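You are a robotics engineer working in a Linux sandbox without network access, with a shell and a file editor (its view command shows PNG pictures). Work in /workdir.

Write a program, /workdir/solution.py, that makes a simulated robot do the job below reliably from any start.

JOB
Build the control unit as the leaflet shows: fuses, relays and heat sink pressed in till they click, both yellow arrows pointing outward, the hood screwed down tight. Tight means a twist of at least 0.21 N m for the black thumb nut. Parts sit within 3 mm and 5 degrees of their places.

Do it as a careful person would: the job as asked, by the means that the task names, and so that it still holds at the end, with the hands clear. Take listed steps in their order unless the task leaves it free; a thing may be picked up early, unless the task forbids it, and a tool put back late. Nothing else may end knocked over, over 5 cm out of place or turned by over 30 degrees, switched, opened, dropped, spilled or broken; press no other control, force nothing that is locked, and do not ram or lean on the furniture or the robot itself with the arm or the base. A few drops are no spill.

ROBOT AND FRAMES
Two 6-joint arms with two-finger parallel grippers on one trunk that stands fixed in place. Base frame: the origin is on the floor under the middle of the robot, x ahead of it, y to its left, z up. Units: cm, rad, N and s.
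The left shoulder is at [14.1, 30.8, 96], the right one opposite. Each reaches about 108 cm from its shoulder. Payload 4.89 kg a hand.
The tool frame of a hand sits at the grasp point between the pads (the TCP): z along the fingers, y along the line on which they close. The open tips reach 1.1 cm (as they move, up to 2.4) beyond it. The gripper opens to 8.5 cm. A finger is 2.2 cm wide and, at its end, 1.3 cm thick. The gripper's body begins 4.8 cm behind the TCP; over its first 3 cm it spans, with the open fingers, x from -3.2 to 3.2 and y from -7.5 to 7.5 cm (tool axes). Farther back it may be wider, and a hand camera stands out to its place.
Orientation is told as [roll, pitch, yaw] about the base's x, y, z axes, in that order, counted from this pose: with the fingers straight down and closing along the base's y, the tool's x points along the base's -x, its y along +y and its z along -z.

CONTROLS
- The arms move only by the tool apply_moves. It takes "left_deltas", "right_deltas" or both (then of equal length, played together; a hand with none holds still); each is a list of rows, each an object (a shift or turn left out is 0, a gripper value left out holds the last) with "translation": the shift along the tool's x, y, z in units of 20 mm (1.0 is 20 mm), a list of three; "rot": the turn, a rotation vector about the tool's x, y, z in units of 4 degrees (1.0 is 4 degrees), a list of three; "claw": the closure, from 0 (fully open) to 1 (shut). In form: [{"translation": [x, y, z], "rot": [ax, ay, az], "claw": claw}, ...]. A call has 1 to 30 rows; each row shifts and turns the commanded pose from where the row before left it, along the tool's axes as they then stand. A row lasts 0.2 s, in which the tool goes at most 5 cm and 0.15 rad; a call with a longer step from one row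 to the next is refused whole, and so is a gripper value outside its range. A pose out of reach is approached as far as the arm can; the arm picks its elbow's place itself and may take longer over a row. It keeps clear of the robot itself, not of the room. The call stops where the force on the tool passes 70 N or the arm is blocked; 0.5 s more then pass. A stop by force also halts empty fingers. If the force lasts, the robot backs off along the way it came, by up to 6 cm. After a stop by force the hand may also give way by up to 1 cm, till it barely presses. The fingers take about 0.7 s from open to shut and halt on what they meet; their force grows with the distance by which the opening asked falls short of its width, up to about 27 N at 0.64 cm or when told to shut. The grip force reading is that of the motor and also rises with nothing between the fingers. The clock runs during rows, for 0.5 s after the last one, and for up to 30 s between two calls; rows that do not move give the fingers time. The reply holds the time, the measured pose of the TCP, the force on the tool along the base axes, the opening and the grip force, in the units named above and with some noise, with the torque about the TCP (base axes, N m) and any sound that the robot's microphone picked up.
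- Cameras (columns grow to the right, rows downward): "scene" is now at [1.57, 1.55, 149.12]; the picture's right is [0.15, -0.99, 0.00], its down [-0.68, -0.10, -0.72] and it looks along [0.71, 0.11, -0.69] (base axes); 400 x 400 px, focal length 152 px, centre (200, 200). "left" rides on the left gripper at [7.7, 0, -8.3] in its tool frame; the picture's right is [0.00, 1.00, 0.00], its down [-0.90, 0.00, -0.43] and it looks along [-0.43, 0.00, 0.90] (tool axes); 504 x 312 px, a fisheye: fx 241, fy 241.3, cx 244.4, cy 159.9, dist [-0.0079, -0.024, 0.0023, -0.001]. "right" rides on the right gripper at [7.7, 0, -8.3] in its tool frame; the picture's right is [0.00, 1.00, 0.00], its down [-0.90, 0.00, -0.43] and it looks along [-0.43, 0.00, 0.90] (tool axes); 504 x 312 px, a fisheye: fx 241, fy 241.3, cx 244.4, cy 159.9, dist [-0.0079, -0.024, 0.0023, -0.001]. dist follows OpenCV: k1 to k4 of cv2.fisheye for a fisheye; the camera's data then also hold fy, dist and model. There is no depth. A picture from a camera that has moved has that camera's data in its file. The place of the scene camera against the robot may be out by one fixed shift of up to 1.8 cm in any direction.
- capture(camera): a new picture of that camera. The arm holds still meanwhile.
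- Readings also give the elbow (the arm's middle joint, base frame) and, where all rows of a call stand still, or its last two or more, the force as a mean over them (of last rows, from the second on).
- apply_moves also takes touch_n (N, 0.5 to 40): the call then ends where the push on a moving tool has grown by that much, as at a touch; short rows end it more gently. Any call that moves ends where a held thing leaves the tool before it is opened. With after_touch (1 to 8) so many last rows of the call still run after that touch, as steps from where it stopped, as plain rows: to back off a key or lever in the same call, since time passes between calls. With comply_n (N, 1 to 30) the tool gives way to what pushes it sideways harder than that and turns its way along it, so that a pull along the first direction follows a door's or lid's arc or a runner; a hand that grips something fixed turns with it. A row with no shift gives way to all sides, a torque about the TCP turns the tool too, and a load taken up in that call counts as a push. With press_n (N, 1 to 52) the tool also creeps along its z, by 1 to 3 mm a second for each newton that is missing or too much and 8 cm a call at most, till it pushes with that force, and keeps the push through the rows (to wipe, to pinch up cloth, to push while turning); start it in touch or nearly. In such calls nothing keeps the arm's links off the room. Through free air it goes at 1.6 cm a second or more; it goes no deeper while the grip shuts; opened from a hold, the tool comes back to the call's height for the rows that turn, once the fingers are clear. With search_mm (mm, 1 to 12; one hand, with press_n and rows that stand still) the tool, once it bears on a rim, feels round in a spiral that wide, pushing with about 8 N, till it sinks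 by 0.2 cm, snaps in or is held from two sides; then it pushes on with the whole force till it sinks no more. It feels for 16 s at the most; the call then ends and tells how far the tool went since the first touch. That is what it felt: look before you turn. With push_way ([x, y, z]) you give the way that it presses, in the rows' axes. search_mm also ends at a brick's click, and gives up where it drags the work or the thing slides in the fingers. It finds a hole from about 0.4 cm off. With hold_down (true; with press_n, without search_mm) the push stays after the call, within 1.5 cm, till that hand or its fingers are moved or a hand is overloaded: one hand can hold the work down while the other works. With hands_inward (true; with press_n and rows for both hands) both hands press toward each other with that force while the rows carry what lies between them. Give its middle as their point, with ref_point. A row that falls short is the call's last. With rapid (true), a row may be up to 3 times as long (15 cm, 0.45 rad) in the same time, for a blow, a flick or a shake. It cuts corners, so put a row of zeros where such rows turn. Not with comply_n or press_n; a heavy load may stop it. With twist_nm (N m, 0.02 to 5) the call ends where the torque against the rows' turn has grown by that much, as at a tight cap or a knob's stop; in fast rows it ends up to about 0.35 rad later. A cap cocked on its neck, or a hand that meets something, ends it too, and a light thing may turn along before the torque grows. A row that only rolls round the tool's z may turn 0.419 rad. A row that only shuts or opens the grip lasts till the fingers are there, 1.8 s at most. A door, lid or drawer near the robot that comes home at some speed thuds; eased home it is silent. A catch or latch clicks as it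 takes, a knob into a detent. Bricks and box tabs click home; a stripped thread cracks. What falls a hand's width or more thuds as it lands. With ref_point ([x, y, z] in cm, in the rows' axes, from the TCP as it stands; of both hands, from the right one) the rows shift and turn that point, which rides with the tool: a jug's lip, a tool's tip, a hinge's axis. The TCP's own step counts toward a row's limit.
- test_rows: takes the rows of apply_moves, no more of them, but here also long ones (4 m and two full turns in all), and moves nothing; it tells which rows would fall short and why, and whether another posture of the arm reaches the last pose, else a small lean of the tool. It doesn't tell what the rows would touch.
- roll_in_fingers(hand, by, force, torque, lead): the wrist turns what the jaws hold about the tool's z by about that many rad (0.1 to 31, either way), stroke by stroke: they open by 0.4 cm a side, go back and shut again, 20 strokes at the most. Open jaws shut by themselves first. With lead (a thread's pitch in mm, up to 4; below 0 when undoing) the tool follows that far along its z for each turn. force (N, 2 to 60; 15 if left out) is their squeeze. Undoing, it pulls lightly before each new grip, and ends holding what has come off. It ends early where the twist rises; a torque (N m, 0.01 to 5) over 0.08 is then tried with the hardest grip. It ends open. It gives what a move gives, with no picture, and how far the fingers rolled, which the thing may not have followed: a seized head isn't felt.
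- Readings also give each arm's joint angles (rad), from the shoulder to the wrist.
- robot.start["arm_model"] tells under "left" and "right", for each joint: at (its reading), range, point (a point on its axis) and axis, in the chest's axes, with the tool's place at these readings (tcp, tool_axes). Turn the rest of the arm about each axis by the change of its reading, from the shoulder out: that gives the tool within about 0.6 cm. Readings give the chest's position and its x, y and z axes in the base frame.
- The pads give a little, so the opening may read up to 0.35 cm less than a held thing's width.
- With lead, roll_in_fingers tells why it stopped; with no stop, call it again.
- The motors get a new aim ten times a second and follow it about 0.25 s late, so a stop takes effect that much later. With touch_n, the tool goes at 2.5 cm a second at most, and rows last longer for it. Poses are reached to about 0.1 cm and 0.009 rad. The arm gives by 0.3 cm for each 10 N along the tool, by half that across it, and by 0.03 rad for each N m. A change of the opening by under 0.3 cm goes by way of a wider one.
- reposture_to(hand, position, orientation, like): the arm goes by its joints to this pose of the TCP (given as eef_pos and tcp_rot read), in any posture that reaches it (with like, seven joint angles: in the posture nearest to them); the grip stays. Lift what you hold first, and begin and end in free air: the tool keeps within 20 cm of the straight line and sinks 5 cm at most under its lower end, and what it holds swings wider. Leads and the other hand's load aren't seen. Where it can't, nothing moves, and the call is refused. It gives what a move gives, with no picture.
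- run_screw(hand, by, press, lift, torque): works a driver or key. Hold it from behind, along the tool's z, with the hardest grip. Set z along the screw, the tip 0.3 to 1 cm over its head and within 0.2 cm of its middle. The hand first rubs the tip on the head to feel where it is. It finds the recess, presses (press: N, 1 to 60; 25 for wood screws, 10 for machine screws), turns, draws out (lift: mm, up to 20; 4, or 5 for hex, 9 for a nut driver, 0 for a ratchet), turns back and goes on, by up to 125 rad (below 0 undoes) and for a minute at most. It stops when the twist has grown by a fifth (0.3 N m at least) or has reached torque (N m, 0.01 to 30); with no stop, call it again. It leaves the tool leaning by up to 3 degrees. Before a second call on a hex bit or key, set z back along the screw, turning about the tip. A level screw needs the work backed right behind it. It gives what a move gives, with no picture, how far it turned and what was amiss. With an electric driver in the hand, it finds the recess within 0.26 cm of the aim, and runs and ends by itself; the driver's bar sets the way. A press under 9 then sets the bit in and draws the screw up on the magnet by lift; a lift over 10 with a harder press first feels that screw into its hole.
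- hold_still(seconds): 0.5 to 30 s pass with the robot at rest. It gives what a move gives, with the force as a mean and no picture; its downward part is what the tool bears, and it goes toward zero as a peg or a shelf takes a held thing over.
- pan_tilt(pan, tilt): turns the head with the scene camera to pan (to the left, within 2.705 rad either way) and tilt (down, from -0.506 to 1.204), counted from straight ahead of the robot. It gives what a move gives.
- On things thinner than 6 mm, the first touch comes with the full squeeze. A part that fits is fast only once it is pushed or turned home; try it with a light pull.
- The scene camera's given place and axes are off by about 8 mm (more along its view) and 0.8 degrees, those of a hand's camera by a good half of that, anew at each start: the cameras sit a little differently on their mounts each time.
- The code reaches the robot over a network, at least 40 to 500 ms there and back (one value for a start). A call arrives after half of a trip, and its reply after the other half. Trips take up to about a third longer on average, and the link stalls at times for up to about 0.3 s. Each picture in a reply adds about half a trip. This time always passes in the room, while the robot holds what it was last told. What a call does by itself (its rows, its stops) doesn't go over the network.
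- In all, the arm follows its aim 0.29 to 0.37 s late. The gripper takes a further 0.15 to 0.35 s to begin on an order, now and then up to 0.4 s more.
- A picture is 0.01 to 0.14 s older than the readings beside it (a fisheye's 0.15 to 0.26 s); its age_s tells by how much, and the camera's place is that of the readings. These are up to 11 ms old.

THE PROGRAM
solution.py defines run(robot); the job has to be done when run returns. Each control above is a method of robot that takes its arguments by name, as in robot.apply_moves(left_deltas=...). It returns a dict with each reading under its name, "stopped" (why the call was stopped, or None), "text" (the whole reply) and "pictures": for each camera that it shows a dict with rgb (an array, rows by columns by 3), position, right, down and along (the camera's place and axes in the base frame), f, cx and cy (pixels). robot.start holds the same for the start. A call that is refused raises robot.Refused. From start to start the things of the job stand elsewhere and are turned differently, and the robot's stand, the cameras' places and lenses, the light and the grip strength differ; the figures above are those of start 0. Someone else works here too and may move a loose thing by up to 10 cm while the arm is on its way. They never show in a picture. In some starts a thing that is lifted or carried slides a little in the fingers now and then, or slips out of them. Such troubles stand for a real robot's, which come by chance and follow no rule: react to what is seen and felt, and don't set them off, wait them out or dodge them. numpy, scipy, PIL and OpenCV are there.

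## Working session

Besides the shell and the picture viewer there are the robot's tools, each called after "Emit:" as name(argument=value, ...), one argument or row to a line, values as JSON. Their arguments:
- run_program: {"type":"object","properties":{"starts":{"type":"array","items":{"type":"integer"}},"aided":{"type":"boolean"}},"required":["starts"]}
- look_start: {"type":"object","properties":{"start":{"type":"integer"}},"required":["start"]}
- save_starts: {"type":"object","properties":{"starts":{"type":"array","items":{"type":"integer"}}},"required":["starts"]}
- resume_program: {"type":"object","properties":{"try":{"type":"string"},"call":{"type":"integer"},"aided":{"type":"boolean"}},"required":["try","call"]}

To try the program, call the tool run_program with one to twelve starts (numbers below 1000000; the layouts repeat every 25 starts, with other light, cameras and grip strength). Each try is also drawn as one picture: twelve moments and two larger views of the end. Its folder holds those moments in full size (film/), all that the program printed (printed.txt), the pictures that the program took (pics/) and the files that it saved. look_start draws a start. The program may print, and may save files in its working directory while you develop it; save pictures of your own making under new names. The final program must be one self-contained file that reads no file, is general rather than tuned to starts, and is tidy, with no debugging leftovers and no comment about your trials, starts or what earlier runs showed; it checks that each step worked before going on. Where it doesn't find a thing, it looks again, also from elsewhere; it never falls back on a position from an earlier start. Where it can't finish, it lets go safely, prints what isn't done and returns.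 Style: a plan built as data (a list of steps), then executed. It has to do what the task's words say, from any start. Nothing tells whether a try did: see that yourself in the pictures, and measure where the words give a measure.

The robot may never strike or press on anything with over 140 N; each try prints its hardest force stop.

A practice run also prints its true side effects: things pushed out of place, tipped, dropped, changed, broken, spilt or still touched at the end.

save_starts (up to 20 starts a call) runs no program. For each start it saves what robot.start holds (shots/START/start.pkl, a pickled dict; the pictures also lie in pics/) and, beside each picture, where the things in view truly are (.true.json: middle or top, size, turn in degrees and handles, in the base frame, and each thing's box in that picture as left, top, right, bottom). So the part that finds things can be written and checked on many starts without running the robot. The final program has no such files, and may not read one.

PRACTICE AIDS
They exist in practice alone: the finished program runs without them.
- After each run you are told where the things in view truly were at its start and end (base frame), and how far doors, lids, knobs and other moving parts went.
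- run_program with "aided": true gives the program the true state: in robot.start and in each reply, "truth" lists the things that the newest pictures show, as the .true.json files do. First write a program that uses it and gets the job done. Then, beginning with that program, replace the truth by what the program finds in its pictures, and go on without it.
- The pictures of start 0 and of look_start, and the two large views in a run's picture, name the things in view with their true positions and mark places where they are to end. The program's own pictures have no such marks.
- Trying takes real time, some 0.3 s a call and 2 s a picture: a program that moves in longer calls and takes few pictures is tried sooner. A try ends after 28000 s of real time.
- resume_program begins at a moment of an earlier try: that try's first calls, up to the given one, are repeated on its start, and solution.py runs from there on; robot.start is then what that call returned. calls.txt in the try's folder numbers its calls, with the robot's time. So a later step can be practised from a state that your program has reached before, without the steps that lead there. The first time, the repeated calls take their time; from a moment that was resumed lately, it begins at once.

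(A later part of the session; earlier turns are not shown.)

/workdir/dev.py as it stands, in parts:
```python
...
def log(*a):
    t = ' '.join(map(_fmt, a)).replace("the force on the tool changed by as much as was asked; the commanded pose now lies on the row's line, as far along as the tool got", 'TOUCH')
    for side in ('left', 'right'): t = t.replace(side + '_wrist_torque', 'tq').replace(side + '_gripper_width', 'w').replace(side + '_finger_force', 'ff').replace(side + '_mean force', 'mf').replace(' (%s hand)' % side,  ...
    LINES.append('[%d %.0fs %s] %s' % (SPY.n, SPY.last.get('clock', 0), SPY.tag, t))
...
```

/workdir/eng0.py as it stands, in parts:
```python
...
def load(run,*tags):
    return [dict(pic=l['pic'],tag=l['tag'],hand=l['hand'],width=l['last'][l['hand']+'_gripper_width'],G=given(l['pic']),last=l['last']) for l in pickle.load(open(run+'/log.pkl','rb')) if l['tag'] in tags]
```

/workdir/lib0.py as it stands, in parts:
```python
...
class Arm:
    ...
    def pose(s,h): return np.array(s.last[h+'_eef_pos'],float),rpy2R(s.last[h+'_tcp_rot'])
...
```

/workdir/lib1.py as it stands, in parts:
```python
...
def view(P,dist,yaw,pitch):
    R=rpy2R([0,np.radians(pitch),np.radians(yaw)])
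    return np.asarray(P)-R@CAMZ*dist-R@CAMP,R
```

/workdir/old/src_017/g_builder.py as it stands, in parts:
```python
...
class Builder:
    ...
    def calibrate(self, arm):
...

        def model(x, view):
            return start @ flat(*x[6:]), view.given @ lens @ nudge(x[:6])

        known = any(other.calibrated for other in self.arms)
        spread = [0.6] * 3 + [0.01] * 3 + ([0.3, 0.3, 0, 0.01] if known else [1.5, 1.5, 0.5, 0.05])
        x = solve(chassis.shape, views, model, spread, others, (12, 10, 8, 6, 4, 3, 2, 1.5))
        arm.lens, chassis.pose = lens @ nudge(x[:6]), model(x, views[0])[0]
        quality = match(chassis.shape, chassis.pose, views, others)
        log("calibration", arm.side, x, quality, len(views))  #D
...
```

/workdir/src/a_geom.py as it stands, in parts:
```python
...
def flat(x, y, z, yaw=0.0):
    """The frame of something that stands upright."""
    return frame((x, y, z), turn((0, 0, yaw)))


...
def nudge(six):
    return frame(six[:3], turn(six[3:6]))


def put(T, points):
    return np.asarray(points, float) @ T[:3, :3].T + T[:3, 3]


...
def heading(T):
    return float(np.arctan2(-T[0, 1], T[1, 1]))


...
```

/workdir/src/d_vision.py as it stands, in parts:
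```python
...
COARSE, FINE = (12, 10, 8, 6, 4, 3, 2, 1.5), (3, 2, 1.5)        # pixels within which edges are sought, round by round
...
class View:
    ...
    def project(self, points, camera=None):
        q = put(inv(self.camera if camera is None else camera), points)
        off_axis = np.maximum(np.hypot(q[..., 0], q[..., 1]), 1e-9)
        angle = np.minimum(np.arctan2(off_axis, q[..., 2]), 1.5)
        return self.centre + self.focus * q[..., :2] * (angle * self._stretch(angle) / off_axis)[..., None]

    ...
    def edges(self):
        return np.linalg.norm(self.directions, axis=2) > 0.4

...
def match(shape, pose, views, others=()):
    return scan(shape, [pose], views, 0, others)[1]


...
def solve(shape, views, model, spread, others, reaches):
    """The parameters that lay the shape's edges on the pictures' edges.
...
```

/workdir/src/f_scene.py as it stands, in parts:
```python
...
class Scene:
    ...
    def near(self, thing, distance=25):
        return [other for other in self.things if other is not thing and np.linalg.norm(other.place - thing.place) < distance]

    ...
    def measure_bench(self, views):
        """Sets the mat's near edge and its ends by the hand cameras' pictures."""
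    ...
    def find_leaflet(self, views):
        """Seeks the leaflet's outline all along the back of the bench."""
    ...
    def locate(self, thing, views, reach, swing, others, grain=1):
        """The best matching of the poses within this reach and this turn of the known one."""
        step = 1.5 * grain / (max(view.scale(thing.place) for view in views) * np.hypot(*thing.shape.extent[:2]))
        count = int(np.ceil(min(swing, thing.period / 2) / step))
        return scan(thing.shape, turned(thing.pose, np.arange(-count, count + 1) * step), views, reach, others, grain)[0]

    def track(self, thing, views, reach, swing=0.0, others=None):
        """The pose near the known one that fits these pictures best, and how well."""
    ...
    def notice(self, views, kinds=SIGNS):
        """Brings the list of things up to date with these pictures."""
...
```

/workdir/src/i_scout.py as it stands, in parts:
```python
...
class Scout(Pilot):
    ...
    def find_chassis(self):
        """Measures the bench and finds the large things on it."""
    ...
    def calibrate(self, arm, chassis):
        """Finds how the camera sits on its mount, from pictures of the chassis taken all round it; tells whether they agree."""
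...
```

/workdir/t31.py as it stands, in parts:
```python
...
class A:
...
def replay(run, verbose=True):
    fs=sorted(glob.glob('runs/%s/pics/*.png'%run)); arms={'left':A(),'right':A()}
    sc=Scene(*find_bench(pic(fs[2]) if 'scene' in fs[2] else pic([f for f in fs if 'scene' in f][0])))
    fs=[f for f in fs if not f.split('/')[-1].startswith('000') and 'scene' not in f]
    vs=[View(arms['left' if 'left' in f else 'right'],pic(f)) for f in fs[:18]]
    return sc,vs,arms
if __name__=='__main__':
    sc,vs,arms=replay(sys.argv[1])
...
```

```bash
cd /workdir && sed -n 1,22p solution.py; grep -n "CALIBRATION =" -A3 solution.py; grep -n "calibrated" solution.py; grep -n "def calibrate" -A24 src/i_scout.py; cat > t32.py <<'E'
from t31 import *
import time
from scipy.optimize import least_squares
SPREAD=np.array([0.6]*3+[0.01]*3+[1.5,1.5,0.5,0.05])
def old(sc,ch,views,others):
    start=ch.pose
    return solve(ch.shape, views, lambda x, view: (start @ flat(*x[6:]), view.given @ nudge(x[:6])), SPREAD, others, COARSE)
def new(sc,ch,views,others):
    start=ch.pose; corners=ch.shape.points[::len(ch.shape.points)//20]
    model=lambda x, view: (start @ flat(*x[6:]), view.given @ nudge(x[:6]))
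    shown=[view.project(put(sc.locate(ch,[view],4.0,0.08,others,2),corners)) for view in views]
    def misses(x):
        return np.concatenate([x/SPREAD,*((view.project(put(model(x,view)[0],corners),model(x,view)[1])-uv).ravel()/6 for view,uv in zip(views,shown))])
    x0=least_squares(misses,np.zeros(10),loss='cauchy',x_scale=SPREAD).x
    return x0+solve(ch.shape,views,lambda x,view: model(x0+x,view),SPREAD,others,COARSE[2:])
if __name__=='__main__':
  rng=np.random.default_rng(0)
  for run in sys.argv[1:]:
    sc,vs,arms=replay(run)
    sc.measure_bench(vs[:4]); sc.notice(vs[:4],['chassis','hood','board','rest'])
    ch=sc.all('chassis')[0]; start=ch.pose; others=sc.near(ch,30); views=vs[4:11]; arm=views[0].arm
    if any(v.arm is not arm for v in views): print(run,'mixed'); continue
    given=[v.given for v in views]
    for k in range(4):
        e=np.zeros(6) if k==0 else rng.normal(size=6)*([0.6]*3+[0.012]*3)
        for v,g in zip(views,given): v.given=g@nudge(e)
        ch.pose=start@flat(*(rng.normal(size=2)*0.7*(k>0)),0,0)
        out=[]
        for f in (old,new):
            arm.lens=np.eye(4); t=time.time(); x=f(sc,ch,views,others); t=time.time()-t
            arm.lens,pose=nudge(x[:6]),ch.pose@flat(*x[6:])
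            out.append('%.2f %s %.1fs'%(match(ch.shape,pose,views,others),pose[:3,3],t))
        print(run[-3:],k,*out,x[:6],flush=True)
E
timeout 500 python t32.py 030_start183 030_start179 030_start184
```

```text
"""Builds the control unit that the leaflet shows.

The hand cameras find the parts by laying models of their edges on the pictures. PLAN lists the steps; for each, the part is
picked up, aligned over its seat and pushed or screwed home, and a click, the twist or a picture has to show that it is there.
"""

import collections
import copy
import functools
import itertools

import cv2
import numpy as np
from scipy.ndimage import maximum_filter1d
from scipy.spatial.transform import Rotation

# ---------------------------------------------------------------- geometry

inv = np.linalg.inv
DOWN = np.diag([-1.0, 1.0, -1.0])        # the tool's axes with the fingers straight down


1446:CALIBRATION = [(0, (0, 0), 42), (0, (0.1, 0.5), 25), (0, (0.1, -0.5), 25), (-1.5, (0, 0), 25),
1447-               (0, (0.4, 0), 28), (1.5, (0, 0), 25), (2.6, (0, 0), 25)]
1448-TIME_LIMIT = 3600        # s; after this no more parts are sought
1449-
660:        self.calibrated = False
1438:        hands = [arm for arm in arms or self.arms if arm.calibrated and shortfall(arm) < 14]
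1529:        arm.calibrated = match(chassis.shape, pose, views, others) > 0.35
1530:        if arm.calibrated:
1535:        return arm.calibrated
1681:        hands = [arm for arm in self.arms if arm.calibrated]
81:    def calibrate(self, arm, chassis):
82-        """Finds how the camera sits on its mount, from pictures of the chassis taken all round it; tells whether they agree."""
83-        scene, outward, start = self.scene, arm.outward(chassis.place), chassis.pose
84-        tag("calibrate")  #D
85-        views = [self.view_from(arm, [viewpoint(chassis.place, distance + more, outward + swing, turn((0, 0, outward))[:2, :2] @ lean)
86-                                      for more in (0, 4, 8)]) for swing, lean, distance in CALIBRATION]
87-        views, others = list(filter(None, views)), scene.near(chassis, 30)
88-        if len(views) < 3:
89-            return False
90-        spread = [0.6] * 3 + [0.01] * 3 + ([1.5, 1.5, 0.5, 0.05] if arm is self.fitter else [0.3, 0.3, 0, 0.01])
91-        x = solve(chassis.shape, views, lambda x, view: (start @ flat(*x[6:]), view.given @ nudge(x[:6])), spread, others, COARSE)
92-        arm.lens, pose = nudge(x[:6]), start @ flat(*x[6:])
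93-        arm.calibrated = match(chassis.shape, pose, views, others) > 0.35
94-        log("calibration", arm.side, x, match(chassis.shape, pose, views, others), len(views))  #D
95-        if arm.calibrated:
96-            if arm is self.fitter:
97-                scene.set_level(pose[2, 3])
98-                chassis.pose = pose
99-            scene.notice(views)
100-        return arm.calibrated
101-
102-    def sweep(self, spots, centre, distance, swing=0.0):
103-        """Yields close pictures, outward from centre, till all these spots have been shown."""
104-        target = centre
105-        while len(spots):
183 0 0.34 [73.884 31.678 73.826] 1.3s 0.61 [74.638 31.041 74.034] 4.1s [-0.585  0.436  0.423 -0.014 -0.008  0.005]
183 1 0.29 [73.276 32.085 73.518] 1.1s 0.61 [74.638 31.04  74.036] 4.5s [-0.977  0.387  0.724 -0.019 -0.024 -0.007]
183 2 0.19 [73.502 32.396 74.546] 1.2s 0.61 [74.638 31.04  74.032] 4.7s [-0.184  0.409  1.822 -0.011  0.007  0.014]
183 3 0.61 [74.638 31.039 74.042] 1.2s 0.61 [74.638 31.04  74.042] 4.4s [-0.829 -0.174  0.501 -0.03  -0.     0.001]
179 0 0.60 [74.747 30.957 74.046] 1.2s 0.60 [74.747 30.957 74.045] 4.4s [ 0.007 -0.045 -0.719 -0.003 -0.001  0.008]
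179 1 0.60 [74.747 30.957 74.049] 1.1s 0.60 [74.747 30.958 74.05 ] 4.1s [ 0.282 -0.175 -0.117 -0.001  0.001  0.002]
179 2 0.60 [74.747 30.957 74.043] 1.3s 0.60 [74.747 30.957 74.044] 4.1s [ 0.388  0.009 -1.196 -0.021  0.014 -0.009]
179 3 0.60 [74.747 30.957 74.044] 1.2s 0.51 [74.802 31.113 73.926] 4.4s [-0.196 -0.012 -1.165 -0.03  -0.019  0.014]
184 0 0.64 [ 80.411 -31.426  74.136] 1.4s 0.64 [ 80.411 -31.426  74.136] 4.1s [-0.31   0.452 -0.752 -0.013  0.002  0.002]
184 1 0.64 [ 80.411 -31.426  74.135] 1.1s 0.64 [ 80.411 -31.426  74.135] 4.2s [ 0.448  0.209 -1.017 -0.022  0.016  0.01 ]
184 2 0.09 [ 79.331 -33.302  73.829] 1.3s 0.64 [ 80.411 -31.426  74.138] 4.5s [-1.323  0.777 -0.975 -0.01  -0.017 -0.013]
184 3 0.64 [ 80.411 -31.425  74.136] 1.2s 0.64 [ 80.411 -31.425  74.136] 5.1s [-0.314  0.047 -1.361 -0.006 -0.02   0.018]
```

```bash
cd /workdir && cat > t33.py <<'E'
from t31 import *
import time
from scipy.optimize import least_squares
SPREAD=np.array([0.6]*3+[0.01]*3+[1.5,1.5,0.5,0.05])
def mk(reaches):
  def old(sc,ch,views,others):
    start=ch.pose
    return solve(ch.shape, views, lambda x, view: (start @ flat(*x[6:]), view.given @ nudge(x[:6])), SPREAD, others, reaches)
  return old
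def new(sc,ch,views,others):
    start=ch.pose; corners=ch.shape.points[::len(ch.shape.points)//20]
    model=lambda x, view: (start @ flat(*x[6:]), view.given @ nudge(x[:6]))
    shown=[view.project(put(sc.locate(ch,[view],4.0,0.08,others,2),corners)) for view in views]
    def misses(x):
        return np.concatenate([x/SPREAD,*((view.project(put(model(x,view)[0],corners),model(x,view)[1])-uv).ravel()/6 for view,uv in zip(views,shown))])
    x0=least_squares(misses,np.zeros(10),loss='cauchy',x_scale=SPREAD).x
    return x0+solve(ch.shape,views,lambda x,view: model(x0+x,view),SPREAD,others,COARSE)
if __name__=='__main__':
  rng=np.random.default_rng(0)
  for run in sys.argv[1:]:
    sc,vs,arms=replay(run)
    sc.measure_bench(vs[:4]); sc.notice(vs[:4],['chassis','hood','board','rest'])
    ch=sc.all('chassis')[0]; start=ch.pose; others=sc.near(ch,30); views=vs[4:11]; arm=views[0].arm
    if any(v.arm is not arm for v in views): print(run,'mixed'); continue
    given=[v.given for v in views]
    for k in range(4):
        e=np.zeros(6) if k==0 else rng.normal(size=6)*([0.6]*3+[0.012]*3)
        for v,g in zip(views,given): v.given=g@nudge(e)
        ch.pose=start@flat(*(rng.normal(size=2)*0.7*(k>0)),0,0)
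        out=[]
        for f in (mk(COARSE),mk((30,25,20,16,14)+COARSE),new):
            arm.lens=np.eye(4); x=f(sc,ch,views,others)
            arm.lens,pose=nudge(x[:6]),ch.pose@flat(*x[6:])
            out.append('%.2f'%(match(ch.shape,pose,views,others)))
        print(run[-3:],k,*out,flush=True)
E
export OMP_NUM_THREADS=1 OPENBLAS_NUM_THREADS=1
(timeout 520 python t33.py 030_start183 030_start179 030_start184 030_start180 030_start181 030_start182 028_start167 028_start168 028_start169 028_start170 > /tmp/a.txt 2>&1 &
timeout 520 python t33.py 030_start185 030_start186 030_start187 030_start188 030_start189 030_start190 028_start171 028_start172 028_start173 028_start174 > /tmp/b.txt 2>&1; wait); cat /tmp/a.txt /tmp/b.txt | paste - - - -
```

```text
183 0 0.34 0.61 0.61	183 1 0.29 0.61 0.61	183 2 0.19 0.61 0.61	183 3 0.61 0.61 0.61
179 0 0.60 0.60 0.60	179 1 0.60 0.60 0.60	179 2 0.60 0.60 0.60	179 3 0.60 0.60 0.60
184 0 0.64 0.64 0.64	184 1 0.64 0.64 0.64	184 2 0.09 0.16 0.64	184 3 0.64 0.64 0.64
180 0 0.63 0.63 0.63	180 1 0.63 0.63 0.63	180 2 0.63 0.63 0.63	180 3 0.63 0.63 0.63
181 0 0.61 0.61 0.61	181 1 0.61 0.61 0.61	181 2 0.37 0.61 0.61	181 3 0.42 0.61 0.61
182 0 0.61 0.61 0.61	182 1 0.61 0.61 0.61	182 2 0.61 0.61 0.61	182 3 0.61 0.61 0.61
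167 0 0.63 0.63 0.63	167 1 0.63 0.63 0.63	167 2 0.63 0.63 0.63	167 3 0.63 0.63 0.63
168 0 0.64 0.64 0.64	168 1 0.64 0.64 0.64	168 2 0.64 0.64 0.64	168 3 0.64 0.64 0.64
169 0 0.61 0.60 0.61	169 1 0.61 0.61 0.61	169 2 0.24 0.61 0.61	169 3 0.61 0.60 0.60
170 0 0.62 0.62 0.62	170 1 0.62 0.62 0.62	170 2 0.62 0.62 0.62	170 3 0.61 0.62 0.62
185 0 0.61 0.61 0.61	185 1 0.61 0.61 0.61	185 2 0.61 0.61 0.61	185 3 0.61 0.61 0.61
186 0 0.63 0.63 0.63	186 1 0.63 0.63 0.63	186 2 0.63 0.63 0.63	186 3 0.23 0.63 0.63
187 0 0.63 0.63 0.63	187 1 0.63 0.63 0.63	187 2 0.22 0.63 0.63	187 3 0.63 0.63 0.63
188 0 0.62 0.62 0.62	188 1 0.62 0.62 0.62	188 2 0.62 0.62 0.62	188 3 0.62 0.62 0.62
189 0 0.63 0.63 0.63	189 1 0.63 0.63 0.63	189 2 0.25 0.63 0.63	189 3 0.63 0.63 0.63
190 0 0.60 0.60 0.60	190 1 0.29 0.60 0.60	190 2 0.60 0.60 0.60	190 3 0.60 0.60 0.60
171 0 0.61 0.61 0.61	171 1 0.22 0.61 0.61	171 2 0.23 0.61 0.61	171 3 0.61 0.61 0.61
172 0 0.62 0.62 0.62	172 1 0.62 0.62 0.62	172 2 0.62 0.62 0.62	172 3 0.62 0.62 0.62
173 0 0.62 0.62 0.62	173 1 0.62 0.62 0.62	173 2 0.16 0.33 0.62	173 3 0.31 0.62 0.62
174 0 0.64 0.64 0.64	174 1 0.64 0.64 0.64	174 2 0.64 0.64 0.64	174 3 0.26 0.64 0.64
```

```bash
cd /workdir && sed -n 341,350p solution.py; sed -n 1336,1450p solution.py; grep -h calibration runs/02[0-9]_*/dev.txt | awk '{print $(NF-1), $NF}' | sort -n | awk 'NR<=12{print} END{print NR}'; grep -n "def solve" -B1 -A10 src/d_vision.py; sed -n 35,80p src/i_scout.py; grep -n "^import\|^from" src/*.py
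```

```text
def leaflet_shape():
    slope = np.array([0, -26.5, 13.4]) / 29.7
    shape = Shape(1.0).outline((-21, 0, 0.05), (21, 0, 0.05), (21, 13.4, 26.5), (-21, 13.4, 26.5))
    shape.extent = np.array([21, 19.3, 26.5])
    return shape.solid([slope, (1, 0, 0), (-1, 0, 0), (0, 1, 0), (0, 0, 1), (0, 0, -1)], [0, 21, 21, 19.3, 26.5, 0])


SHAPES = {
    "chassis": chassis_shape(),
    "board": board_shape(),
    next_lie = Lie(lie.spin, lie.tip - QUARTER) if lie.tip > QUARTER else UPRIGHT
    found = []
    for angle, (yaw, share) in itertools.product(symmetries(period_of(kind, lie)), ((0, -0.67), (0, -0.58), (np.pi, 0.5))):
        lean, spin = share * (lie.tip - next_lie.tip), flat(0, 0, 0, angle)
        found.append(Grasp(spin @ tool_at(tips, yaw, lean, width), width, lean, next_lie, spin @ tipped(kind, lie) @ inv(tipped(kind, next_lie))))
    return sorted(found, key=drawback)


# ---------------------------------------------------------------- getting about

HIGH = 112.0        # the TCP's height for moves before the bench is known
MARGIN = 1.8        # kept from all things while travelling


def viewpoint(target, distance, yaw, lean=(0, 0)):
    """The tool pose whose camera looks at target from this far."""
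    camera = frame(rotation=hand_axes(yaw, lean)) @ CAMERA_MOUNT
    return frame(target - camera[:3, 2] * distance - camera[:3, 3], hand_axes(yaw, lean))


class Pilot:
    """Takes one hand at a time over the bench, clear of all that is known to be there."""

    def __init__(self, robot):
        self.robot = robot
        self.arms = [Arm(robot, side) for side in ("left", "right")]
        self.scene = None
        self.busy = None          # the arm that is over the bench

    def gap(self, arm, T):
        balls = arm.balls(T, arm.opening, arm.load is not None)
        return min(self.scene.clearance(balls), (balls[:, 2] - balls[:, 3]).min() - self.scene.level)

    def usable(self, arm, T):
        return arm.spare_reach(T) > 0.7 and self.gap(arm, T) > MARGIN

    def passable(self, arm, start, goal, margin):
        spare = min(0.1, arm.spare_reach(start) - 0.1)
        return all(arm.spare_reach(T) > spare and self.gap(arm, T) > margin for T in arm.between(start, goal, 1.5, 0.15))

    def clear_height(self, arm, T):
        """The least height, from that of T up, at which the hand is clear of everything."""
        heights = np.arange(T[2, 3], HIGH + 10, 0.75)
        return next((z for z in heights if self.gap(arm, arm.drawn_in(at_height(T, z))) > MARGIN), HIGH + 10)

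    def route(self, arm, goal, step):
        """A clear way to goal, or None. A load is kept low."""
        start = arm.pose
        first, last = (min(1.0, self.gap(arm, T) - 0.15) for T in (start, goal))
        ends = [at_height(T, min(start[2, 3], goal[2, 3])) if arm.load else T for T in (start, goal)]
        if self.passable(arm, start, goal, MARGIN) and (not arm.load or abs(start[2, 3] - goal[2, 3]) < 2):
            return [goal]
        for pull in (0, 8, 18, 30):
            corners = [ends[0]] + [arm.drawn_in(T, pull) for T in ends if pull] + [ends[1]]
            line = [ends[0]] + [T for leg in zip(corners, corners[1:]) for T in arm.between(*leg, step)]
            heights = [self.clear_height(arm, T) for T in line]
            heights[0], heights[-1] = max(heights[0], start[2, 3]), max(heights[-1], goal[2, 3])
            way = [arm.drawn_in(at_height(T, z)) for T, z in zip(line, maximum_filter1d(heights, 3))] + [goal]
            if all(self.passable(arm, *leg) for leg in zip([start] + way, way, [first] + [0.7] * (len(line) - 1) + [last])):
                return way
        return None

    def travel(self, arm, goal, opening=None):
        if self.busy not in (None, arm):
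            self.park(self.busy)
        self.busy = arm
        if opening:
            arm.grip(opening)
        step = 1.6 if arm.load else 3.0
        way = self.route(arm, goal, step)
        if way is None:
            raise Trouble("there is no clear way for the %s hand" % arm.side)
        arm.go(*way, step=1.2 * step, rest=3)

    def park(self, arm):
        """Takes the hand aside, as far as the wall allows."""
        places = np.array([(40, 56, 108), (42, 36, 108)]) * (1, np.sign(arm.shoulder[1]), 1)
        self.busy = arm
        self.travel(arm, frame(places[int(self.scene.before_wall(places[0]) < 20)], hand_axes(0)))
        self.busy = None

    def view_from(self, arm, poses):
        """A picture from the first of these tool poses that the hand can take, or None."""
        for T in itertools.islice((T for T in map(arm.drawn_in, poses) if self.usable(arm, T)), 2):
            try:
                self.travel(arm, T)
                if arm.opening < FULL_OPENING - 0.5:
                    arm.grip(FULL_OPENING)
                return arm.look()
            except Trouble:
                continue
        return None

    def look_at(self, target, distance, swing=0.0, arms=None):
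        """A picture of this place from about this far, or None where no hand gets there."""
        def poses(arm):
            return [viewpoint(target, distance + more, arm.outward(target) + swing + aside)
                    for more in (0, 3, 6, 10) for aside in (0, 0.7, -0.7, 1.4, -1.4)]

        def shortfall(arm):
            return max(arm.stretch(poses(arm)[0]) - arm.span, 0)

        hands = [arm for arm in arms or self.arms if arm.calibrated and shortfall(arm) < 14]
        views = (self.view_from(arm, poses(arm)) for arm in sorted(hands, key=lambda arm: shortfall(arm) - 4 * (arm is self.busy)))
        return next(filter(None, views), None)


# ---------------------------------------------------------------- finding things

# From where the chassis is seen for the calibration: the hand's turn, its lean (outward, leftward) and the distance.
CALIBRATION = [(0, (0, 0), 42), (0, (0.1, 0.5), 25), (0, (0.1, -0.5), 25), (-1.5, (0, 0), 25),
               (0, (0.4, 0), 28), (1.5, (0, 0), 25), (2.6, (0, 0), 25)]
TIME_LIMIT = 3600        # s; after this no more parts are sought


0.583 7
0.597 7
0.598 7
0.598 7
0.598 7
0.599 7
0.599 7
0.600 7
0.601 7
0.601 7
0.601 7
0.602 7
168
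179-
180:def solve(shape, views, model, spread, others, reaches):
181-    """The parameters that lay the shape's edges on the pictures' edges.
182-
183-    model(x, view) gives the thing's pose and the camera's; spread is how far each parameter may be from zero.
184-    """
185-    spread = np.asarray(spread, float)
186-    x, free = np.zeros(len(spread)), np.flatnonzero(spread)
187-    prior = spread[free] ** -2
188-    for reach in reaches:
189-        misses, slopes, trusts = [np.zeros(0)], [np.zeros((0, len(free)))], [np.zeros(0)]
190-        for view in views:
                return Scene(*bench)
        raise Trouble("the bench is not in sight")

    def overview(self, inward, swing):
        """Pictures from high above, in a row along the bench."""
        scene, views = self.scene, []
        for along in np.array([-0.3, -0.1, 0.1, 0.3]) * scene.size[0]:
            place = put(scene.bench, (along, inward - scene.size[1] / 2, HIGH - scene.bench[2, 3]))
            T = frame(place, hand_axes(heading(scene.bench) + np.pi / 2 + swing))
            views.append(self.view_from(min(self.arms, key=lambda arm: arm.stretch(T) - 8 * (arm is self.busy)), [T]))
        return list(filter(None, views))

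    def find_chassis(self):
        """Measures the bench and finds the large things on it."""
        scene = self.scene
        tag("survey")  #D
        for inward, swing in ((15, 0.0), (22, 0.5), (8, -0.5)):
            views = self.overview(inward, swing)
            if views:
                scene.measure_bench(views)
                if not scene.all("leaflet"):
                    scene.find_leaflet(views)
                scene.notice(views)
            if scene.all("chassis") and scene.all("leaflet"):
                break
        if not scene.all("chassis"):
            raise Trouble("the chassis is not in sight")
        return scene.all("chassis")[0]

    def survey(self):
        """Finds the bench and the chassis, calibrates the cameras and takes stock of the parts."""
        self.scene = self.face_bench()
        for arm in self.arms:
            arm.go(at_height(arm.pose, HIGH), rest=0)
        self.park(self.arms[1])
        self.busy = self.arms[0]
        chassis = self.find_chassis()
        chassis.fitted = True
        self.arms.sort(key=lambda arm: arm.stretch(frame(chassis.place, DOWN)))
        if not any(self.calibrate(self.fitter, chassis) for _ in range(2)):
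            raise Trouble("the pictures of the chassis do not agree")
        self.calibrate(self.arms[1], chassis)
        audit(self, "calibrated")  #D
        self.search(STOCK, chassis.place, 25)
        audit(self, "survey")  #D

src/a_geom.py:7:import collections
src/a_geom.py:8:import copy
src/a_geom.py:9:import functools
src/a_geom.py:10:import itertools
src/a_geom.py:12:import cv2
src/a_geom.py:13:import numpy as np
src/a_geom.py:14:from scipy.ndimage import maximum_filter1d
src/a_geom.py:15:from scipy.spatial.transform import Rotation
```

```bash
cd /workdir && cat ed.py && python - <<'E'
from ed import *
import inspect
def rep(f,a,b):
    s=open(f).read(); assert s.count(a)==1,(f,a,s.count(a)); open(f,'w').write(s.replace(a,b))
rep('src/a_geom.py',"from scipy.spatial.transform","from scipy.optimize import least_squares\nfrom scipy.spatial.transform")
rep('src/d_vision.py','''def solve(shape, views, model, spread, others, reaches):
    """The parameters that lay the shape's edges on the pictures' edges.
''','''def rough_fit(shape, views, model, spread, poses):
    """A first guess for solve: the parameters that bring the shape near the pose that each picture by itself gives."""
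    points = shape.points[::len(shape.points) // 20]
    shown = [view.project(put(pose, points)) for view, pose in zip(views, poses)]

    def misses(x):
        models = [model(spread * x, view) for view in views]
        pixels = [view.project(put(pose, points), camera) for view, (pose, camera) in zip(views, models)]
        return np.r_[x, np.subtract(pixels, shown).ravel() / 6]

    return spread * least_squares(misses, np.zeros(len(spread)), loss="cauchy").x


def solve(shape, views, model, spread, others, reaches, guess=0.0):
    """The parameters that lay the shape's edges on the pictures' edges.
''')
rep('src/d_vision.py',"x, free = np.zeros(len(spread)), np.flatnonzero(spread)","x, free = np.zeros(len(spread)) + guess, np.flatnonzero(spread)")
rep('src/i_scout.py','''        spread = [0.6] * 3 + [0.01] * 3 + ([1.5, 1.5, 0.5, 0.05] if arm is self.fitter else [0.3, 0.3, 0, 0.01])
        x = solve(chassis.shape, views, lambda x, view: (start @ flat(*x[6:]), view.given @ nudge(x[:6])), spread, others, COARSE)
''','''
        def model(x, view):
            return start @ flat(*x[6:]), view.given @ nudge(x[:6])

        spread = np.array([0.6] * 3 + [0.01] * 3 + ([1.5, 1.5, 0.5, 0.05] if arm is self.fitter else [0.3, 0.3, 0, 0.01]))
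        guess = rough_fit(chassis.shape, views, model, spread, [scene.locate(chassis, [view], 4.0, 0.08, others, 2) for view in views])
        x = solve(chassis.shape, views, model, spread, others, COARSE, guess)
''')
rep('src/i_scout.py',"others) > 0.35\n        log(","others) > 0.45\n        log(")
rep('src/i_scout.py','''        """Measures the bench and finds the large things on it."""''','''        """Measures the bench and finds the large things on it; gives the chassis and the pictures."""''')
rep('src/i_scout.py','''        return scene.all("chassis")[0]
''','''        return scene.all("chassis")[0], views
''')
rep('src/i_scout.py','''        chassis = self.find_chassis()
''','''        chassis, views = self.find_chassis()
''')
rep('src/i_scout.py','''        self.calibrate(self.arms[1], chassis)
''','''        self.calibrate(self.arms[1], chassis)
        views = [view for view in views if view.arm.calibrated]
        for leaflet in self.scene.all("leaflet") if views else ():
            leaflet.pose = self.scene.track(leaflet, views, 2.5, 0.03, [])[0]
''')
E
python build.py final; grep -n "def period_of" -A4 solution.py; grep -n "^PERIODS\|^SYMM" -A4 solution.py; ls shots | tr '\n' ' '; grep -l leaflet shots/8/pics/*.true.json; python - <<'E'
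import json,glob
for f in glob.glob('/workdir/shots/8/pics/*scene.true.json'):
    d=json.load(open(f)); d=d if isinstance(d,list) else d.get('things',d)
    print([t for t in d if 'leaf' in str(t)])
E
```

```text
def sub(f,a,b):
    f='/workdir/'+f; s=open(f).read(); assert s.count(a)==1,(f,s.count(a),a); open(f,'w').write(s.replace(a,b))
def between(f,a,b,new):
    f='/workdir/'+f; s=open(f).read(); i=s.index(a); j=s.index(b,i) if b else len(s); open(f,'w').write(s[:i]+new+s[j:])
1997 lines
397:def period_of(kind, lie):
398-    if lie.tip % np.pi == 0:
399-        return PERIOD.get(kind, 2 * np.pi)
400-    return np.pi if kind == "spacer" else 2 * np.pi
401-
0 1 10 11 12 13 14 15 16 17 18 19 2 20 21 22 23 24 3 4 5 6 7 8 9 []
```

```bash
cd /workdir && cat > t34.py <<'E'
from t31 import *
import time
class S(Scout):
    def __init__(s,sc,vs,arms): s.scene,s.vs,s.arms=sc,iter(vs),arms
    def view_from(s,arm,poses): return next(s.vs)
A.outward=lambda s,p:0.0; A.calibrated=False
for run in sys.argv[1:]:
    sc,vs,arms=replay(run)
    sc.measure_bench(vs[:4]); sc.find_leaflet(vs[:4]); sc.notice(vs[:4])
    ch=sc.all('chassis')[0]; ch.fitted=True
    s=S(sc,vs[4:],[vs[4].arm,vs[11].arm if vs[11].arm is not vs[4].arm else A()])
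    t=time.time(); a=s.calibrate(vs[4].arm,ch); t=time.time()-t
    m1=match(ch.shape,ch.pose,vs[4:11],[])
    b=s.calibrate(vs[11].arm,ch); m2=match(ch.shape,ch.pose,vs[11:18],[])
    lf=sc.all('leaflet')[0]; m0=match(lf.shape,lf.pose,vs[:4]); p,q=sc.track(lf,vs[:4],2.5,0.03,[])
    print(run,a,b,'%.2f %.2f %.1fs'%(m1,m2,t),ch.place,'leaflet',lf.place,'%.2f'%m0,'->',p[:3,3],'%.2f'%q,np.degrees(heading(p)-heading(lf.pose)).round(1),flush=True)
    if '183' in run:
        for t in sc.things: print('  ',t.kind,t.place)
E
export OMP_NUM_THREADS=1 OPENBLAS_NUM_THREADS=1
(timeout 400 python t34.py 030_start183 030_start179 030_start184 030_start180 030_start181 030_start182  > /tmp/a.txt 2>&1 &
timeout 400 python t34.py 030_start185 030_start186 030_start187 030_start188 030_start189 030_start190 > /tmp/b.txt 2>&1; wait); cat /tmp/a.txt /tmp/b.txt
```

```text
030_start183 True True 0.61 0.61 22.2s [74.638 31.047 74.027] leaflet [101.197  40.51   74.027] 0.22 -> [102.076  42.578  74.027] 0.76 -0.1
   leaflet [101.197  40.51   74.027]
   chassis [74.638 31.047 74.027]
   hood [93.956 -6.397 74.027]
   board [75.649 52.052 74.027]
   rest [89.261 47.937 74.027]
   inlet [65.171 -9.973 74.027]
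   relay [79.366 73.551 74.027]
   relay [94.263 72.762 74.027]
   fan [ 74.208 -12.23   74.027]
   nut [72.9    9.616 74.027]
   nut [92.834 25.807 74.027]
   fuse [86.751 47.698 75.287]
   fuse [91.615 47.429 75.287]
   spacer [64.306 21.869 74.027]
   spacer [70.368 15.524 74.027]
   spacer [85.986 20.316 74.027]
030_start179 True True 0.60 0.58 13.4s [74.747 30.957 74.046] leaflet [107.843  37.509  74.046] 0.64 -> [108.068  37.357  74.046] 0.74 -1.1
030_start184 True True 0.64 0.53 11.0s [ 80.411 -31.426  74.136] leaflet [102.225 -10.298  74.136] 0.39 -> [103.945  -9.475  74.136] 0.76 0.5
030_start180 True True 0.63 0.52 17.5s [74.708 21.041 74.005] leaflet [107.09   13.037  74.005] 0.69 -> [107.063  13.394  74.005] 0.76 -0.7
030_start181 True True 0.61 0.58 15.8s [74.697 20.972 74.029] leaflet [104.515  14.933  74.029] 0.54 -> [104.642  14.246  74.029] 0.75 -0.4
030_start182 True True 0.61 0.54 18.0s [74.683 20.923 74.029] leaflet [106.522  17.096  74.029] 0.69 -> [106.598  17.279  74.029] 0.73 -0.8
030_start185 True True 0.61 0.56 12.2s [ 73.28  -38.416  74.13 ] leaflet [ 99.58  -18.921  74.13 ] 0.49 -> [ 99.835 -18.358  74.13 ] 0.75 -0.3
030_start186 True True 0.63 0.58 20.6s [ 73.345 -38.391  74.093] leaflet [ 94.373 -14.376  74.093] 0.57 -> [ 94.693 -14.167  74.093] 0.74 -0.2
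030_start187 True True 0.63 0.55 17.9s [74.712 20.978 74.019] leaflet [108.076  23.432  74.019] 0.58 -> [108.32   23.895  74.019] 0.76 -0.1
030_start188 True True 0.62 0.56 16.1s [74.7   20.978 74.035] leaflet [107.174  22.835  74.035] 0.67 -> [106.93   22.741  74.035] 0.75 -0.1
030_start189 True True 0.63 0.59 10.3s [ 73.262 -38.378  74.133] leaflet [ 93.887 -14.95   74.133] 0.63 -> [ 93.936 -14.589  74.133] 0.77 -0.4
030_start190 True True 0.60 0.52 14.4s [74.761 20.985 74.018] leaflet [105.656  32.78   74.018] 0.21 -> [106.631  32.419  74.018] 0.73 -0.4
```

View /workdir/runs/030_start189/film.png

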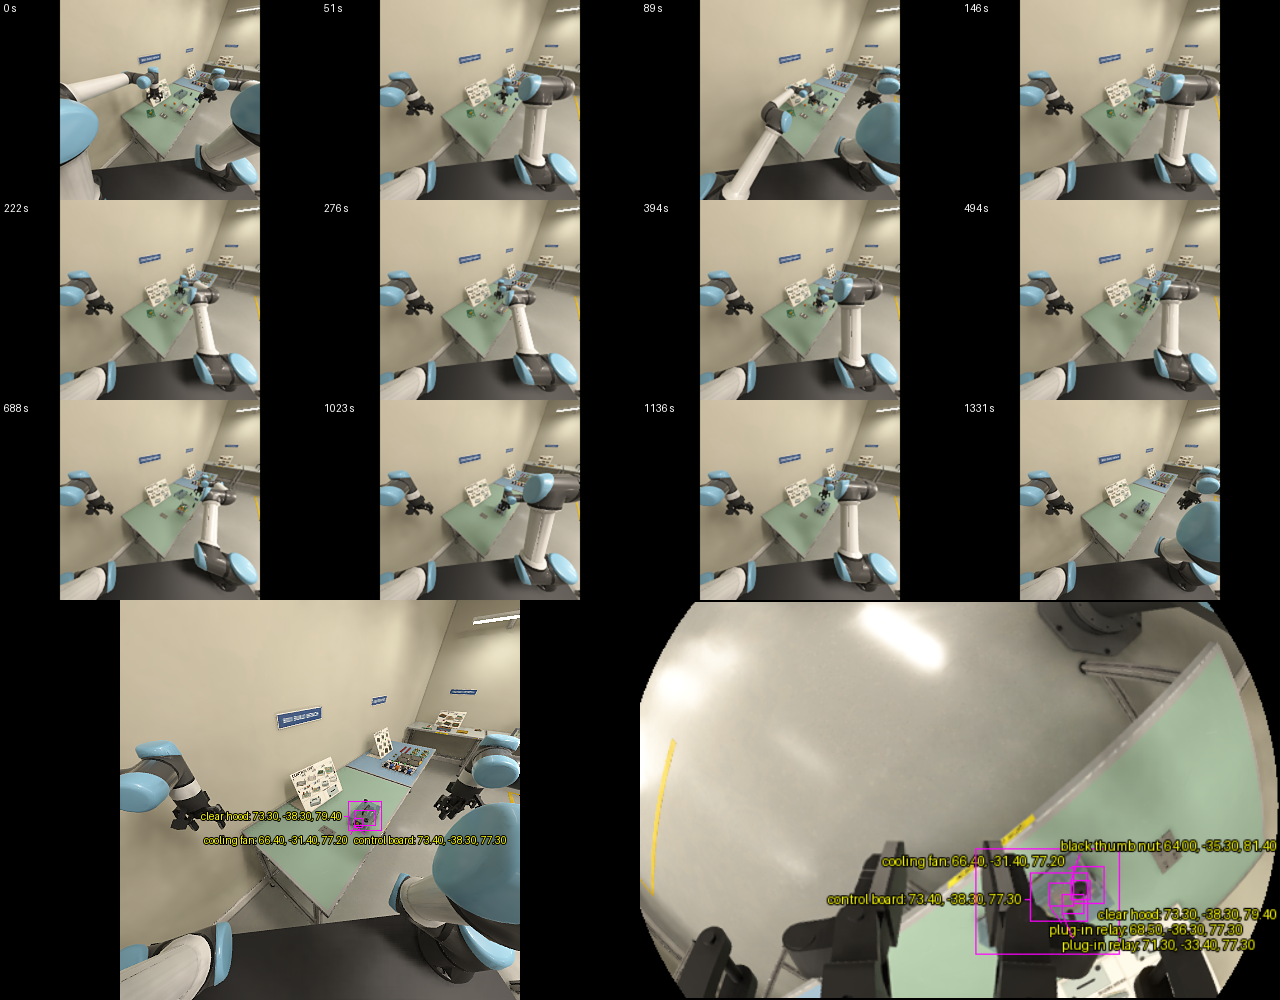

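```bash
cd /workdir && python build.py final && cp solution.py old/final_031.py && rm -rf old/src_031 && cp -r src old/src_031 && diff old/final_030.py solution.py; python -m pyflakes solution.py 2>&1 | head
```

```text
1997 lines
14a15
> from scipy.optimize import least_squares
599c600,613
< def solve(shape, views, model, spread, others, reaches):
---
> def rough_fit(shape, views, model, spread, poses):
>     """A first guess for solve: the parameters that bring the shape near the pose that each picture by itself gives."""
>     points = shape.points[::len(shape.points) // 20]
>     shown = [view.project(put(pose, points)) for view, pose in zip(views, poses)]
> 
>     def misses(x):
>         models = [model(spread * x, view) for view in views]
>         pixels = [view.project(put(pose, points), camera) for view, (pose, camera) in zip(views, models)]
>         return np.r_[x, np.subtract(pixels, shown).ravel() / 6]
> 
>     return spread * least_squares(misses, np.zeros(len(spread)), loss="cauchy").x
> 
> 
> def solve(shape, views, model, spread, others, reaches, guess=0.0):
605c619
<     x, free = np.zeros(len(spread)), np.flatnonzero(spread)
---
>     x, free = np.zeros(len(spread)) + guess, np.flatnonzero(spread)
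1488c1502
<         """Measures the bench and finds the large things on it."""
---
>         """Measures the bench and finds the large things on it; gives the chassis and the pictures."""
1501c1515
<         return scene.all("chassis")[0]
---
>         return scene.all("chassis")[0], views
1510c1524
<         chassis = self.find_chassis()
---
>         chassis, views = self.find_chassis()
1515a1530,1532
>         views = [view for view in views if view.arm.calibrated]
>         for leaflet in self.scene.all("leaflet") if views else ():
>             leaflet.pose = self.scene.track(leaflet, views, 2.5, 0.03, [])[0]
1526,1527c1543,1549
<         spread = [0.6] * 3 + [0.01] * 3 + ([1.5, 1.5, 0.5, 0.05] if arm is self.fitter else [0.3, 0.3, 0, 0.01])
<         x = solve(chassis.shape, views, lambda x, view: (start @ flat(*x[6:]), view.given @ nudge(x[:6])), spread, others, COARSE)
---
> 
>         def model(x, view):
>             return start @ flat(*x[6:]), view.given @ nudge(x[:6])
> 
>         spread = np.array([0.6] * 3 + [0.01] * 3 + ([1.5, 1.5, 0.5, 0.05] if arm is self.fitter else [0.3, 0.3, 0, 0.01]))
>         guess = rough_fit(chassis.shape, views, model, spread, [scene.locate(chassis, [view], 4.0, 0.08, others, 2) for view in views])
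>         x = solve(chassis.shape, views, model, spread, others, COARSE, guess)
1529c1551
<         arm.calibrated = match(chassis.shape, pose, views, others) > 0.35
---
>         arm.calibrated = match(chassis.shape, pose, views, others) > 0.45
python3.13: No module named pyflakes
```

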